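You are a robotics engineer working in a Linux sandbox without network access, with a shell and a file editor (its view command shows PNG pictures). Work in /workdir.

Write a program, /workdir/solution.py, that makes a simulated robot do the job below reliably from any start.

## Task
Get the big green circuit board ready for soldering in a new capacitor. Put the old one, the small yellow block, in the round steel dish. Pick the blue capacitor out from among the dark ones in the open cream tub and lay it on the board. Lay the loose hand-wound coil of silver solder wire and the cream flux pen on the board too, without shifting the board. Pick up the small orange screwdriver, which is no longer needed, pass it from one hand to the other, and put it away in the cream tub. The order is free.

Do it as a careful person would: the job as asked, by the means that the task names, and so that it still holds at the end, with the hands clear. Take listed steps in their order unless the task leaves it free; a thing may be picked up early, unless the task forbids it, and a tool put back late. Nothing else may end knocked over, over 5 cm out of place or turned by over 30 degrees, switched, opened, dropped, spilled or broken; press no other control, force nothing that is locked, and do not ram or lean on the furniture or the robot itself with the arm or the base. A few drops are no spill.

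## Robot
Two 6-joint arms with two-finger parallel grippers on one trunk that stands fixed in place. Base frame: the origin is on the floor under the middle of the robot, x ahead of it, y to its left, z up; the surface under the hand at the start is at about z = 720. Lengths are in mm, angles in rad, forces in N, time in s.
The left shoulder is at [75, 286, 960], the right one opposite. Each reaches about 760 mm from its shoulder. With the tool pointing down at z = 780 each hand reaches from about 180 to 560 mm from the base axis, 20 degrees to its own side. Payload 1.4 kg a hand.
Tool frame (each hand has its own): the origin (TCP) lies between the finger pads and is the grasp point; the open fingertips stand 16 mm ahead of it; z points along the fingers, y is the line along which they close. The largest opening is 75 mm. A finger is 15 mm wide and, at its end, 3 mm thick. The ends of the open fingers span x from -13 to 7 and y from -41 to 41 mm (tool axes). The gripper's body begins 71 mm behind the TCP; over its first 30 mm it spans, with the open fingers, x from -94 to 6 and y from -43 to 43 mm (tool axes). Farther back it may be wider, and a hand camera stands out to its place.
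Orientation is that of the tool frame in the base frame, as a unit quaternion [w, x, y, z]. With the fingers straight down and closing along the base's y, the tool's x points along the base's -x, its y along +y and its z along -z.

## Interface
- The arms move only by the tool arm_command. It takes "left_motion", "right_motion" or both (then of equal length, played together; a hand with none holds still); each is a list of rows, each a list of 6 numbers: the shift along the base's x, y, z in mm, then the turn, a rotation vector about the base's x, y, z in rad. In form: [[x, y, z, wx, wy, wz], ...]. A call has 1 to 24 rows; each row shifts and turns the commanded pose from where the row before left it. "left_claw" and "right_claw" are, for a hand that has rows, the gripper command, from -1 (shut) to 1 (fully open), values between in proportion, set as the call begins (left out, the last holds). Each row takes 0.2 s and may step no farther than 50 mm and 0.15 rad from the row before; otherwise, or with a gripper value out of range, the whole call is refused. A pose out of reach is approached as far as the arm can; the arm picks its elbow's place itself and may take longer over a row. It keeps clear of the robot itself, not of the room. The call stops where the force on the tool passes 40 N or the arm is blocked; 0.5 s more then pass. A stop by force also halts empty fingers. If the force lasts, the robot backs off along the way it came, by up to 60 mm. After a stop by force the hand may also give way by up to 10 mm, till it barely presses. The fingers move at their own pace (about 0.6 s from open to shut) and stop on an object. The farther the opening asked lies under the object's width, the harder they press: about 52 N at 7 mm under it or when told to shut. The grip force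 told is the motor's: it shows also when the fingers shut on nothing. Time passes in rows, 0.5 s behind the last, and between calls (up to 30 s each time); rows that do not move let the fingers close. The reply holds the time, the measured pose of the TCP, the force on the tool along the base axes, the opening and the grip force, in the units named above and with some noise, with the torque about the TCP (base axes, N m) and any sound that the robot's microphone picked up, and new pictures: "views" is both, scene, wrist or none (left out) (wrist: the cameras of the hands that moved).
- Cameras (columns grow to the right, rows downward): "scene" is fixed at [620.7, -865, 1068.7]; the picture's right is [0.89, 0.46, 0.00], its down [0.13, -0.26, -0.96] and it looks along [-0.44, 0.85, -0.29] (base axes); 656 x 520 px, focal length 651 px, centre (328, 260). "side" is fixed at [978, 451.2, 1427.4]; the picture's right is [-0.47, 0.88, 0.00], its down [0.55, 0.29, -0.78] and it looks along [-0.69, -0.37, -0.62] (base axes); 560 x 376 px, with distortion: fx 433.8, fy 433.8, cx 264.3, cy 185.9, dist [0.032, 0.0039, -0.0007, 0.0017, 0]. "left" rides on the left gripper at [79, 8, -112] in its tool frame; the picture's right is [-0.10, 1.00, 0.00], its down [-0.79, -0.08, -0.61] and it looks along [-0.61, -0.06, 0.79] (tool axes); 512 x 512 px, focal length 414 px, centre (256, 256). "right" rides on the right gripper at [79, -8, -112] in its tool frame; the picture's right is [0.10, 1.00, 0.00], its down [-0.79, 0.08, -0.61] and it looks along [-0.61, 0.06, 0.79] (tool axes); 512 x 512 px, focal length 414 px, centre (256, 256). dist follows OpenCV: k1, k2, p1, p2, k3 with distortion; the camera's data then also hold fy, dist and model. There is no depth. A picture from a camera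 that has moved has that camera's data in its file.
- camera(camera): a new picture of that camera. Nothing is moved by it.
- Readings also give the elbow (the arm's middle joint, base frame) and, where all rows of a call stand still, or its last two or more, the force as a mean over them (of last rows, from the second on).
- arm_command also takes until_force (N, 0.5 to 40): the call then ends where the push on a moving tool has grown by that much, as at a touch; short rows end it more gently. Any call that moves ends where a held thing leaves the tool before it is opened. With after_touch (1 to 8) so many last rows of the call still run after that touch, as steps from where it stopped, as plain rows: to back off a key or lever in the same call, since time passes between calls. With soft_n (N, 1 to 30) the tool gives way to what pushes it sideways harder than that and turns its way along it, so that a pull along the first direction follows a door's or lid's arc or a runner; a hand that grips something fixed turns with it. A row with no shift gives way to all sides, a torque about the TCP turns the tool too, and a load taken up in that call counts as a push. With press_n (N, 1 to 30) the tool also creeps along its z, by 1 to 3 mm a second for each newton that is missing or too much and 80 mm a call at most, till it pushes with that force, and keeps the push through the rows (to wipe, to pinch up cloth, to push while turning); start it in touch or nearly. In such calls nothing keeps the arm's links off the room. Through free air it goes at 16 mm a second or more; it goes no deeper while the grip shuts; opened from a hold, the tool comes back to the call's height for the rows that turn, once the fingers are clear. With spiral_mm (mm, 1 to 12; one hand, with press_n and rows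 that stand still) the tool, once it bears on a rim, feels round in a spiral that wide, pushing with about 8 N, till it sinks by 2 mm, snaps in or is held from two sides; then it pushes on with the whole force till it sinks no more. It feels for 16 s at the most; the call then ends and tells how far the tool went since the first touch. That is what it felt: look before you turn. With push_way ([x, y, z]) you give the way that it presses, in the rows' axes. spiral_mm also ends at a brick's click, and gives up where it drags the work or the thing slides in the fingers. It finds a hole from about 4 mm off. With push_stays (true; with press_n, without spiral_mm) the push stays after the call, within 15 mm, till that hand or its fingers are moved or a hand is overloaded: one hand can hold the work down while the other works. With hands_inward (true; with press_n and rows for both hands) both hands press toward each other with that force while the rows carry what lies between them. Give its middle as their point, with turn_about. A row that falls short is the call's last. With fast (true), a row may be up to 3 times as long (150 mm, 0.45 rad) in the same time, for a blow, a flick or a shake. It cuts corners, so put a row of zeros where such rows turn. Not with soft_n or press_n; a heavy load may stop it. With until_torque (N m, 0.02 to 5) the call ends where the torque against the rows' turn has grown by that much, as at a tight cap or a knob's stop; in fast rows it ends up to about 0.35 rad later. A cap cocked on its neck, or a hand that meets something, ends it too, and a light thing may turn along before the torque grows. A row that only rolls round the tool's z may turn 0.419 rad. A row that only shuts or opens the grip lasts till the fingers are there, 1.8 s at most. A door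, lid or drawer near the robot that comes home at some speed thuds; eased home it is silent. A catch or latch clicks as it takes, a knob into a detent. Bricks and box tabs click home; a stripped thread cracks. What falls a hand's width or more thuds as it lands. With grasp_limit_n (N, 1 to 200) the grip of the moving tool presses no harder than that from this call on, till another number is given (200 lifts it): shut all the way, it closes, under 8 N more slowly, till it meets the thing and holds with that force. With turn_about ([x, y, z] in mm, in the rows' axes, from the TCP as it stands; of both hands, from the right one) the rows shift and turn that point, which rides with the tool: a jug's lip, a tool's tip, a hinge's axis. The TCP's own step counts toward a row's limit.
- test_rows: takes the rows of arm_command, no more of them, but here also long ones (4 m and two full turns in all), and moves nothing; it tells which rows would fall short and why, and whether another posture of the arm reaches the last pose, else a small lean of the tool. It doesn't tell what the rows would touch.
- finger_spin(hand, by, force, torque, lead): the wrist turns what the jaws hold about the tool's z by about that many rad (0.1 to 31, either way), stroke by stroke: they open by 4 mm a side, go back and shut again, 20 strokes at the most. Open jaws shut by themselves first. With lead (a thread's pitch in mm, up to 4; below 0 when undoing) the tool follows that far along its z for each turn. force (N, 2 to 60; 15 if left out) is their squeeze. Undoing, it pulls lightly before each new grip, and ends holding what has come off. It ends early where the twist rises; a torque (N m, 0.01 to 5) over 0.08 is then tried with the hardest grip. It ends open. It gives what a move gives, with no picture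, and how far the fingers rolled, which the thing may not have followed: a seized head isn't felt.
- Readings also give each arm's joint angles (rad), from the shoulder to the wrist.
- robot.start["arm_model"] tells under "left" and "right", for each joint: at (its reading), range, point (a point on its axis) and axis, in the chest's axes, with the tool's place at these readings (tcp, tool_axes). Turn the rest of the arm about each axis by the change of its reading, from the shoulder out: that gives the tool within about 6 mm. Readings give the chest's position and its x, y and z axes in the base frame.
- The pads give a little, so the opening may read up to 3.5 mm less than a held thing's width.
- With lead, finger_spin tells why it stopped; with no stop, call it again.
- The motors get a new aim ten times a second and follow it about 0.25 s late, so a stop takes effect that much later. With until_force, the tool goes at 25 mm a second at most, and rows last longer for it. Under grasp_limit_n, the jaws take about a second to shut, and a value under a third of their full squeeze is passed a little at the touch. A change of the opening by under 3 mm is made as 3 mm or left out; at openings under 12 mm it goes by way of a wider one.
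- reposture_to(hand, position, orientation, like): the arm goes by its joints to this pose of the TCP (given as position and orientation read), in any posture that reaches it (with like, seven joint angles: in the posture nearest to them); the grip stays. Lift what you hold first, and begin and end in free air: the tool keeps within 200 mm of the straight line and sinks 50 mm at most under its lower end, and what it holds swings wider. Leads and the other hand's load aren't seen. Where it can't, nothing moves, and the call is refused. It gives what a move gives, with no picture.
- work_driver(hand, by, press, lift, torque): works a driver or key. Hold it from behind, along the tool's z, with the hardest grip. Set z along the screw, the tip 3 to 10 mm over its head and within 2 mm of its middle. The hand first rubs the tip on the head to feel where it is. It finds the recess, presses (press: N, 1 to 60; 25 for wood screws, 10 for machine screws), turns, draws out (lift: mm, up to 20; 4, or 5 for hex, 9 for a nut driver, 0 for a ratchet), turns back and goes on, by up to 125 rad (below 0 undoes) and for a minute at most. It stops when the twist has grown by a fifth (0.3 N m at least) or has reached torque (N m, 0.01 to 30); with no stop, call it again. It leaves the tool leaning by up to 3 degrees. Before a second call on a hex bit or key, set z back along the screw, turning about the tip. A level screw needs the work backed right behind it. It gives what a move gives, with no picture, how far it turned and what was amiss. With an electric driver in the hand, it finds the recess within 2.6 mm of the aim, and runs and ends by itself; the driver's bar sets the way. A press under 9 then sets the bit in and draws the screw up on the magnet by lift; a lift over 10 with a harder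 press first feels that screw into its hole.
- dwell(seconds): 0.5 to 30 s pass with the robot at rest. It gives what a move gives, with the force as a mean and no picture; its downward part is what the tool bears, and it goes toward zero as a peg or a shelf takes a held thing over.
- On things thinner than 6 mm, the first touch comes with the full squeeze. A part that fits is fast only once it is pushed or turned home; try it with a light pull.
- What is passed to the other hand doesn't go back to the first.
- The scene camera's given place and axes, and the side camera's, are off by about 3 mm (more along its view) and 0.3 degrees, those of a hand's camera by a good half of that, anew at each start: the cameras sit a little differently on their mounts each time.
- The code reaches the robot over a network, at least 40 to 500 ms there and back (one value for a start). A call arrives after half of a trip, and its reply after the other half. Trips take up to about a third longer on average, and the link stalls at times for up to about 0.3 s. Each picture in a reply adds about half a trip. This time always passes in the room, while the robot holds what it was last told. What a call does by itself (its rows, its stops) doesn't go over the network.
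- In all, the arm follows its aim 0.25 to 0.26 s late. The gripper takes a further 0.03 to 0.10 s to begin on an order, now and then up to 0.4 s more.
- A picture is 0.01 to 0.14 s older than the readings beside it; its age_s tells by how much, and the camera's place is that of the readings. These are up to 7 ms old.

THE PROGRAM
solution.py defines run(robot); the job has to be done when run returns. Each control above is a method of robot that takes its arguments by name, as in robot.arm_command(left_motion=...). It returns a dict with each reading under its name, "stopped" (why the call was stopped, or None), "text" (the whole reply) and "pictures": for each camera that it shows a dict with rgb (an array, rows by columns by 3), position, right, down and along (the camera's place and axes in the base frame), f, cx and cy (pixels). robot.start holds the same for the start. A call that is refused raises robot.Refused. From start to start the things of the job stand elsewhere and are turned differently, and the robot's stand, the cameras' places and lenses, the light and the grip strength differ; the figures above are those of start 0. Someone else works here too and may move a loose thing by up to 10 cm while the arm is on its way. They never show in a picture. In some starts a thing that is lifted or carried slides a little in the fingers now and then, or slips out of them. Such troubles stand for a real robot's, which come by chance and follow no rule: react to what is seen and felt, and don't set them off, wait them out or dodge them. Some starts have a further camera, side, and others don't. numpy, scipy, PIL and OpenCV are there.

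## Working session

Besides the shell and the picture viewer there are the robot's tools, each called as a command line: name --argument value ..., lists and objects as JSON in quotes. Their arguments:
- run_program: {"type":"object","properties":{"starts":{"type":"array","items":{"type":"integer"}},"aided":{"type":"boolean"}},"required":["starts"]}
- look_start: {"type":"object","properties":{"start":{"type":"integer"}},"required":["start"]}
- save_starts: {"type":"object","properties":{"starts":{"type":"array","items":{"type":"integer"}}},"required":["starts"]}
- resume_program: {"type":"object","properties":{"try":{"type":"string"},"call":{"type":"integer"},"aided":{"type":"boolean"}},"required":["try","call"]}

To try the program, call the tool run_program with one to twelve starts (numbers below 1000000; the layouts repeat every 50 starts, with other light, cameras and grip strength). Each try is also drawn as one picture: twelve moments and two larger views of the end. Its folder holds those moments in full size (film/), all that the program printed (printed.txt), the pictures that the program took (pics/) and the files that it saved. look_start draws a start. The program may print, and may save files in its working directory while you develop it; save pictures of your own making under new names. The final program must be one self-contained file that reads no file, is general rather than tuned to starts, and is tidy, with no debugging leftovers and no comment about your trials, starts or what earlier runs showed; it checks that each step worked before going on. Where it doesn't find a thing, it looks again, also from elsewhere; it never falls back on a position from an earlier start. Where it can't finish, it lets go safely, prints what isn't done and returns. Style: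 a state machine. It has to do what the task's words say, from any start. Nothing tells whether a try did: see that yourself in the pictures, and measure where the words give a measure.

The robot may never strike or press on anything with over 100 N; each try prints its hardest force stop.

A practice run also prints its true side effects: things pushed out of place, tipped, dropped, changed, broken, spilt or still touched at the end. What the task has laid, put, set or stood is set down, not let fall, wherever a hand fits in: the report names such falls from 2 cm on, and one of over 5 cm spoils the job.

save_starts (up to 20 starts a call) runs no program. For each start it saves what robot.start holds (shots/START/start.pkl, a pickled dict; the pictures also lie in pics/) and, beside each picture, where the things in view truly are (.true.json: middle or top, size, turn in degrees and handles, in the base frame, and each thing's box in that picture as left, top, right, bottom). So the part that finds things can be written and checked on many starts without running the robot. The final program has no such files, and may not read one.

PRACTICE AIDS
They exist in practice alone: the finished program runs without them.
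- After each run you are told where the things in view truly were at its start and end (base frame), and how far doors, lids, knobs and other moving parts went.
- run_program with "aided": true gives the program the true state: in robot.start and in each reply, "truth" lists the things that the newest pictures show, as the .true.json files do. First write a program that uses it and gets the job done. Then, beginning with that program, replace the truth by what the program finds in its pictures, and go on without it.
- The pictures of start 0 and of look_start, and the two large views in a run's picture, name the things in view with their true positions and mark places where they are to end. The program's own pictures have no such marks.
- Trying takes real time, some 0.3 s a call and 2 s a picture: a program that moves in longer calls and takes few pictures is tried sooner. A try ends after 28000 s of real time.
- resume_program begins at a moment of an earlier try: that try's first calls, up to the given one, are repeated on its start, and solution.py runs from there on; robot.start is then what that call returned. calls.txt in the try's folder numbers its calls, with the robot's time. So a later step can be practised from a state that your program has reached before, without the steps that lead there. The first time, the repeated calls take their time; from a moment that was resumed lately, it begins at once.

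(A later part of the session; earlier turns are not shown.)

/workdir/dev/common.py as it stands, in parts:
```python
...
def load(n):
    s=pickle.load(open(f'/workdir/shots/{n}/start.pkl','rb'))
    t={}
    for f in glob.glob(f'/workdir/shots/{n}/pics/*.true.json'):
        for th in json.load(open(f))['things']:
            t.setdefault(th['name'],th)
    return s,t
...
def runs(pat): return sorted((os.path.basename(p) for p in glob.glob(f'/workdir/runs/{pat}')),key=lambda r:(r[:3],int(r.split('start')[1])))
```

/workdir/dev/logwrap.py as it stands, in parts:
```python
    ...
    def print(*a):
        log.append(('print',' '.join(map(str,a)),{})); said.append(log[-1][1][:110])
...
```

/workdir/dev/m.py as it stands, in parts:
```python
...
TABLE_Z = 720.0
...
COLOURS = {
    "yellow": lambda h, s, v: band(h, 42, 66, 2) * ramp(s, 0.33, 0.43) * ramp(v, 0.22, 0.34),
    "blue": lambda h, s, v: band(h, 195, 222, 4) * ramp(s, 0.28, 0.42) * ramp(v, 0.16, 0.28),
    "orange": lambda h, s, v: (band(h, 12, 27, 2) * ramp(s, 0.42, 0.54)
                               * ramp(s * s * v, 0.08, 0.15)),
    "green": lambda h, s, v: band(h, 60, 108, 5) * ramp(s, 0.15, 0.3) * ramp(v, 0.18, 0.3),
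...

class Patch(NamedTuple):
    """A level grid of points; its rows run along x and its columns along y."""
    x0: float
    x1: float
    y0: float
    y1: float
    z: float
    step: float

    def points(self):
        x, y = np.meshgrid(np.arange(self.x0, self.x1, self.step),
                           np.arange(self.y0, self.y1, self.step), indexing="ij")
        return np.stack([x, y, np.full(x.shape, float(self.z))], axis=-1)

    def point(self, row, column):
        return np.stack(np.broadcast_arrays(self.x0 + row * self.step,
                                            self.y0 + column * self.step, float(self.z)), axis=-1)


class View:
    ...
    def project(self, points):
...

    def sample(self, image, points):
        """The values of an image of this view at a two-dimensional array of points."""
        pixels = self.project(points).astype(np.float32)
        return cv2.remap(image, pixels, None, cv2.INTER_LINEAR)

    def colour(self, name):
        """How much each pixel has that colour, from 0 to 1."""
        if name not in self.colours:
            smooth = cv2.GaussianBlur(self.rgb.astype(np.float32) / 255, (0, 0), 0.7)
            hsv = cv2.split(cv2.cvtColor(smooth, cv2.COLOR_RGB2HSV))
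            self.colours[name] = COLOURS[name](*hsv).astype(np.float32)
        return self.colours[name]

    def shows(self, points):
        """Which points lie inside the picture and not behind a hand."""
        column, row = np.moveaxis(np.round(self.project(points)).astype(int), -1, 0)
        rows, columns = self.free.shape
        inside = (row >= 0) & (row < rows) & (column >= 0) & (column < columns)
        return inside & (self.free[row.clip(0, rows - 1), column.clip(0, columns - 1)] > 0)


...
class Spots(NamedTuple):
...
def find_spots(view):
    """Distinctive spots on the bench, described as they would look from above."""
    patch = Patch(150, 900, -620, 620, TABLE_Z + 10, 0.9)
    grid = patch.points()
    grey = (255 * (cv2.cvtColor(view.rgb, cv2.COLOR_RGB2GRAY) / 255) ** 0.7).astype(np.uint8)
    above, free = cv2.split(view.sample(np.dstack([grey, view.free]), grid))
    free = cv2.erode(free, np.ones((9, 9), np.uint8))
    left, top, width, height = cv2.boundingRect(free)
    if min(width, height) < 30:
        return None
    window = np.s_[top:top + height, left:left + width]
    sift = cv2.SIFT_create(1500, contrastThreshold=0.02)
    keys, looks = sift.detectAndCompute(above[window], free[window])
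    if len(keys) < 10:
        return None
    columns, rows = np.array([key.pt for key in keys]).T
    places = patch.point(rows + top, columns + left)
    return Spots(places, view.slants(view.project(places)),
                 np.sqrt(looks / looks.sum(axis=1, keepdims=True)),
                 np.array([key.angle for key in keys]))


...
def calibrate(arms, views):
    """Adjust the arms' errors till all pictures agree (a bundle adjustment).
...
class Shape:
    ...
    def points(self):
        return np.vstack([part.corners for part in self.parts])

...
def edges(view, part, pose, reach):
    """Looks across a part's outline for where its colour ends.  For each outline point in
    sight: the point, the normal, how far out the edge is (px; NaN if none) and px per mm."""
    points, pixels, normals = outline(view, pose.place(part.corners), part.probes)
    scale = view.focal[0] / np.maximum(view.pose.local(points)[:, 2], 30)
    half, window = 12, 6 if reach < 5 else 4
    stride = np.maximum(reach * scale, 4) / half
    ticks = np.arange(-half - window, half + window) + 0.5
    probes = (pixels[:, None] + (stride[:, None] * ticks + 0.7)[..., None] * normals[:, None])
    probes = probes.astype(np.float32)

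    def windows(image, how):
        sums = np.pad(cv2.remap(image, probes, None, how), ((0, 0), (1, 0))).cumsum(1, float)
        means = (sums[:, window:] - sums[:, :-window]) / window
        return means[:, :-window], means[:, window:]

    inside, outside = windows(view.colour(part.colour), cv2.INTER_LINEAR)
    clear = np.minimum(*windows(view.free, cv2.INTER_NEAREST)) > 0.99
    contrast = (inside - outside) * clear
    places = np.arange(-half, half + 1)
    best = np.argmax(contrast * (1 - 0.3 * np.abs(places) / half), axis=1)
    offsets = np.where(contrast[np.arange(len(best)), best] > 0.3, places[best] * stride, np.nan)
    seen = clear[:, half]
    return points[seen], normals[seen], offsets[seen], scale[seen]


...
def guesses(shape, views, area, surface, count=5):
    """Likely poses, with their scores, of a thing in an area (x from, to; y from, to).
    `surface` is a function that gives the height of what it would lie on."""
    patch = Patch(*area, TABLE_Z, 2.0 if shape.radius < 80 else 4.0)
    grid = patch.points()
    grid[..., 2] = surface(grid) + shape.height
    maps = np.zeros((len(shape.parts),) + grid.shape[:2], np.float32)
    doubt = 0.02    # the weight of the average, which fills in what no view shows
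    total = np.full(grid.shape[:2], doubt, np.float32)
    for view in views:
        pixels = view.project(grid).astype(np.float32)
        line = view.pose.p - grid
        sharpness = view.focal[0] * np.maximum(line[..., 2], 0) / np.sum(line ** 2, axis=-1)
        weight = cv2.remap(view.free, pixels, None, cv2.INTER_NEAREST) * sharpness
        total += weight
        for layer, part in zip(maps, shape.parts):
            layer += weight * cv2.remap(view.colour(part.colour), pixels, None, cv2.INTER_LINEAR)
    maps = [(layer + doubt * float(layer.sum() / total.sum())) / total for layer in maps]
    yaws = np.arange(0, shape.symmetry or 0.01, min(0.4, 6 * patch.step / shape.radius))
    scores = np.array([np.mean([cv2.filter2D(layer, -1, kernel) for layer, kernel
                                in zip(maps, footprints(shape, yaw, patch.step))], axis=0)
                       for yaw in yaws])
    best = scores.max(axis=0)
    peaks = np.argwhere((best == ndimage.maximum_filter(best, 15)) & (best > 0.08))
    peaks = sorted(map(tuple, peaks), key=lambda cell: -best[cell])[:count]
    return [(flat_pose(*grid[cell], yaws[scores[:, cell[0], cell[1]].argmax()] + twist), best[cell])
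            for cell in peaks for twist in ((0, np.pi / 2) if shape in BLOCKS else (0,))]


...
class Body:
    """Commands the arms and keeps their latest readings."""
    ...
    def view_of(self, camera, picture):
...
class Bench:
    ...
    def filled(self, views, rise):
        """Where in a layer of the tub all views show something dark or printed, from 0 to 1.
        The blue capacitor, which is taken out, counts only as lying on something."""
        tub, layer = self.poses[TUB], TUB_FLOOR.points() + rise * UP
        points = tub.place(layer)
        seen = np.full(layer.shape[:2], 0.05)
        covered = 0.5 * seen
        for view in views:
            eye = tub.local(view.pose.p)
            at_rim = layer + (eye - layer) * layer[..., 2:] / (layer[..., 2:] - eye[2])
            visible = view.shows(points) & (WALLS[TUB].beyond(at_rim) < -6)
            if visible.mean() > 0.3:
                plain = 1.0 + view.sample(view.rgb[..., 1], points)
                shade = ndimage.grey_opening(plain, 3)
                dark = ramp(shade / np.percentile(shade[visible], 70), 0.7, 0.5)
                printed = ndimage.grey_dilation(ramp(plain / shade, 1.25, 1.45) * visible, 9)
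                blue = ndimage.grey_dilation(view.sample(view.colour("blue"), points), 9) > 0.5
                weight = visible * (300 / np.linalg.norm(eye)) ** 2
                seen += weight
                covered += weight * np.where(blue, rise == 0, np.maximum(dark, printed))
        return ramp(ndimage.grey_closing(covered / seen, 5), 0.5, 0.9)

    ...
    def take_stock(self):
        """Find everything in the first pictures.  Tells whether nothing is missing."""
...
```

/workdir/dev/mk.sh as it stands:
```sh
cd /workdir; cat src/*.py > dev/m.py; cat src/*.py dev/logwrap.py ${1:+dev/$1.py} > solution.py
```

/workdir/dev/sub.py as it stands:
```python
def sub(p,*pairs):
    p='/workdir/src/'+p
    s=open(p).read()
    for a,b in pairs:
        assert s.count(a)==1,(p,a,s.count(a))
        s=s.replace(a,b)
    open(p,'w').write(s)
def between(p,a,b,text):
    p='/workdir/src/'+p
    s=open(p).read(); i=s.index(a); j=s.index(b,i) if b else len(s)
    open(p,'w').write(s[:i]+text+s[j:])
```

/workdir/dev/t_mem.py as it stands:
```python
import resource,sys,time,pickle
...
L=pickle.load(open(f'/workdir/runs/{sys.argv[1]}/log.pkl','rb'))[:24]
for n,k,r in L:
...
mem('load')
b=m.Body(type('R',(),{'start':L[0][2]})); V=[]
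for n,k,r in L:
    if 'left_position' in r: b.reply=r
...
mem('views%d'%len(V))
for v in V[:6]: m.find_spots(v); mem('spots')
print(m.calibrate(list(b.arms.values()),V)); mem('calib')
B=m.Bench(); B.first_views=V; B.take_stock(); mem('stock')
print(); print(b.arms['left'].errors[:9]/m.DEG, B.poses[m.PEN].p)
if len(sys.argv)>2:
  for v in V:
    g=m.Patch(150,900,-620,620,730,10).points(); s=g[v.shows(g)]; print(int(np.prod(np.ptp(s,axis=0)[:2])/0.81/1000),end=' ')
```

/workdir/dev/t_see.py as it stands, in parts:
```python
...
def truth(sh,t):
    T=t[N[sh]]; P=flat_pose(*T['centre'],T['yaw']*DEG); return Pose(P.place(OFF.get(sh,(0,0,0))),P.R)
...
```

```bash
cd /workdir/dev; cp m.py m_old.py; cat > e.py <<'E'
from sub import *
sub('10_core.py',
("""    def colour(self, name):
        \"\"\"How much each pixel has that colour, from 0 to 1.\"\"\"
""","""    def colour(self, name, pixels):
        \"\"\"How much these pixels have that colour, from 0 to 1.\"\"\"
"""),
("""            self.colours[name] = COLOURS[name](*hsv).astype(np.float32)
        return self.colours[name]
""","""            self.colours[name] = np.round(255 * COLOURS[name](*hsv)).astype(np.uint8)
        return sample(self.colours[name], pixels) / np.float32(255)
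"""),
("""    def sample(self, image, points):
        \"\"\"The values of an image of this view at a two-dimensional array of points.\"\"\"
        pixels = self.project(points).astype(np.float32)
        return cv2.remap(image, pixels, None, cv2.INTER_LINEAR)

""",""),
("""class Patch(NamedTuple):
""","""def sample(image, pixels, how=cv2.INTER_LINEAR):
    \"\"\"The values of an image at a two-dimensional array of pixels; 0 outside it.\"\"\"
    return cv2.remap(image, np.asarray(pixels, np.float32), None, how)


class Patch(NamedTuple):
"""))
between('20_calib.py',"    patch = Patch(150, 900","    return Spots(",
"""    bench = Patch(150, 901, -620, 621, TABLE_Z + 10, 10).points()
    shown = bench[view.shows(bench)]
    if len(shown) < 100:
        return None
    (x0, y0, z), (x1, y1, _) = shown.min(axis=0), shown.max(axis=0)
    patch = Patch(x0 - 5, x1 + 5, y0 - 5, y1 + 5, z, 0.9 if view.arm else 1.4)
    grey = (255 * (cv2.cvtColor(view.rgb, cv2.COLOR_RGB2GRAY) / 255) ** 0.7).astype(np.uint8)
    above, free = cv2.split(sample(np.dstack([grey, view.free]), view.project(patch.points())))
    sift = cv2.SIFT_create(1500, contrastThreshold=0.02)
    keys, looks = sift.detectAndCompute(above, cv2.erode(free, np.ones((9, 9), np.uint8)))
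    if len(keys) < 10:
        return None
    columns, rows = np.array([key.pt for key in keys]).T
    places = patch.point(rows, columns)
""")
sub('25_see.py',
("""    probes = (pixels[:, None] + (stride[:, None] * ticks + 0.7)[..., None] * normals[:, None])
    probes = probes.astype(np.float32)

    def windows(image, how):
        sums = np.pad(cv2.remap(image, probes, None, how), ((0, 0), (1, 0))).cumsum(1, float)
""","""    probes = pixels[:, None] + (stride[:, None] * ticks + 0.7)[..., None] * normals[:, None]

    def windows(values):
        sums = np.pad(values, ((0, 0), (1, 0))).cumsum(1, float)
"""),
("windows(view.colour(part.colour), cv2.INTER_LINEAR)","windows(view.colour(part.colour, probes))"),
("windows(view.free, cv2.INTER_NEAREST))","windows(sample(view.free, probes, cv2.INTER_NEAREST)))"),
("view.project(grid).astype(np.float32)","view.project(grid)"),
("cv2.remap(view.free, pixels, None, cv2.INTER_NEAREST)","sample(view.free, pixels, cv2.INTER_NEAREST)"),
("cv2.remap(view.colour(part.colour), pixels, None, cv2.INTER_LINEAR)","view.colour(part.colour, pixels)"))
sub('35_bench.py',
("""                plain = 1.0 + view.sample(view.rgb[..., 1], points)
""","""                pixels = view.project(points)
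                plain = 1.0 + sample(view.rgb[..., 1], pixels)
"""),
("""view.sample(view.colour("blue"), points)""","""view.colour("blue", pixels)"""))
E
python e.py; sh mk.sh; python t_mem.py 018_start35; cat > t_cal.py <<'E'
# calibration quality, old against new code: error of the found things after a rigid fit
import sys,pickle
from common import *; import m, m_old
from t_see import truth, N
for run in runs(sys.argv[1]):
    if not os.path.exists(f'/workdir/runs/{run}/log.pkl'): continue
    L=pickle.load(open(f'/workdir/runs/{run}/log.pkl','rb'))[:24]; T={}
    for n,k,r in L:
        for p in r.get('pictures',{}).values(): p['rgb']=cv2.imdecode(p['rgb'],1)
        for t in r.get('truth',[]): T.setdefault(t['name'],t)
    out=run
    for M in (m_old,m):
        b=M.Body(type('R',(),{'start':L[0][2]})); V=[]
        for n,k,r in L:
            if 'left_position' in r: b.reply=r
            for c,p in r.get('pictures',{}).items(): V.append(b.view_of(c,p))
        c=M.calibrate(list(b.arms.values()),V); B=M.Bench(); B.first_views=V; B.take_stock()
        P={s.name:p for s,p in B.poses.items()}; d=np.array([P[s.name].p-truth(s,T).p for s in N])
        out+=' | %4d %4d off %s rms %.1f'%(*c,d.mean(0),np.sqrt(np.mean(np.sum((d-d.mean(0))**2,1))))
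    print(out,flush=True)
E
python t_cal.py '017*'
```

```text
load 117 116 0.7 | views18 121 121 0.8 | spots 231 140 1.0 | spots 231 138 1.2 | spots 231 138 1.3 | spots 231 140 1.6 | spots 231 138 1.7 | spots 231 138 1.8 | [np.int64(1497), np.int64(623)]
calib 260 156 12.7 | stock 273 246 21.1 | 
[-0.6  0.   0.2  2.7 -1.1  0.3  0.3  0.2  0.1] [ 313.2 -369.7  724.3]
017_start15 | 1313  322 off [-3.1  1.2  2.6] rms 2.7 | 1300  319 off [-3.   1.8  2.8] rms 2.7
017_start16 | 1643  572 off [-1.  -1.7 -0.9] rms 2.9 | 1537  577 off [-4.5 -1.  -2.2] rms 3.1
017_start17 | 1349  623 off [-0.8  1.9 -1.9] rms 2.3 | 1395  642 off [-1.7  1.3 -1.9] rms 2.2
017_start25 | 1447  376 off [-5.1  4.9 -2.3] rms 2.0 | 1502  404 off [-3.6  4.4 -1.4] rms 2.0
017_start28 | 1611  419 off [ 2.   0.5 -3.2] rms 2.1 | 1610  369 off [ 2.9  1.2 -2.1] rms 1.6
017_start32 | 1534  433 off [-4.5 -2.8 -2.8] rms 2.3 | 1559  409 off [-3.4 -2.3 -3.8] rms 2.4
017_start34 | 1223  505 off [-2.9  6.4 -2.2] rms 2.5 | 1237  510 off [-3.6  5.3 -2.8] rms 2.6
017_start51 | 1564  512 off [-3.6  0.2 -1.5] rms 1.6 | 1499  596 off [-4.2  0.8 -1. ] rms 1.7
017_start52 | 1376  373 off [-2.2  1.1 -3.1] rms 3.6 | 1421  367 off [-0.2  4.4 -2.1] rms 3.0
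017_start53 | 1329  611 off [ 0.7  1.1 -6.3] rms 2.7 | 1396  610 off [ 1.4  0.5 -6.2] rms 2.9
017_start54 | 1441  346 off [-4.5  1.2 -0.4] rms 2.8 | 1466  335 off [-1.9  0.7  0.8] rms 3.1
```

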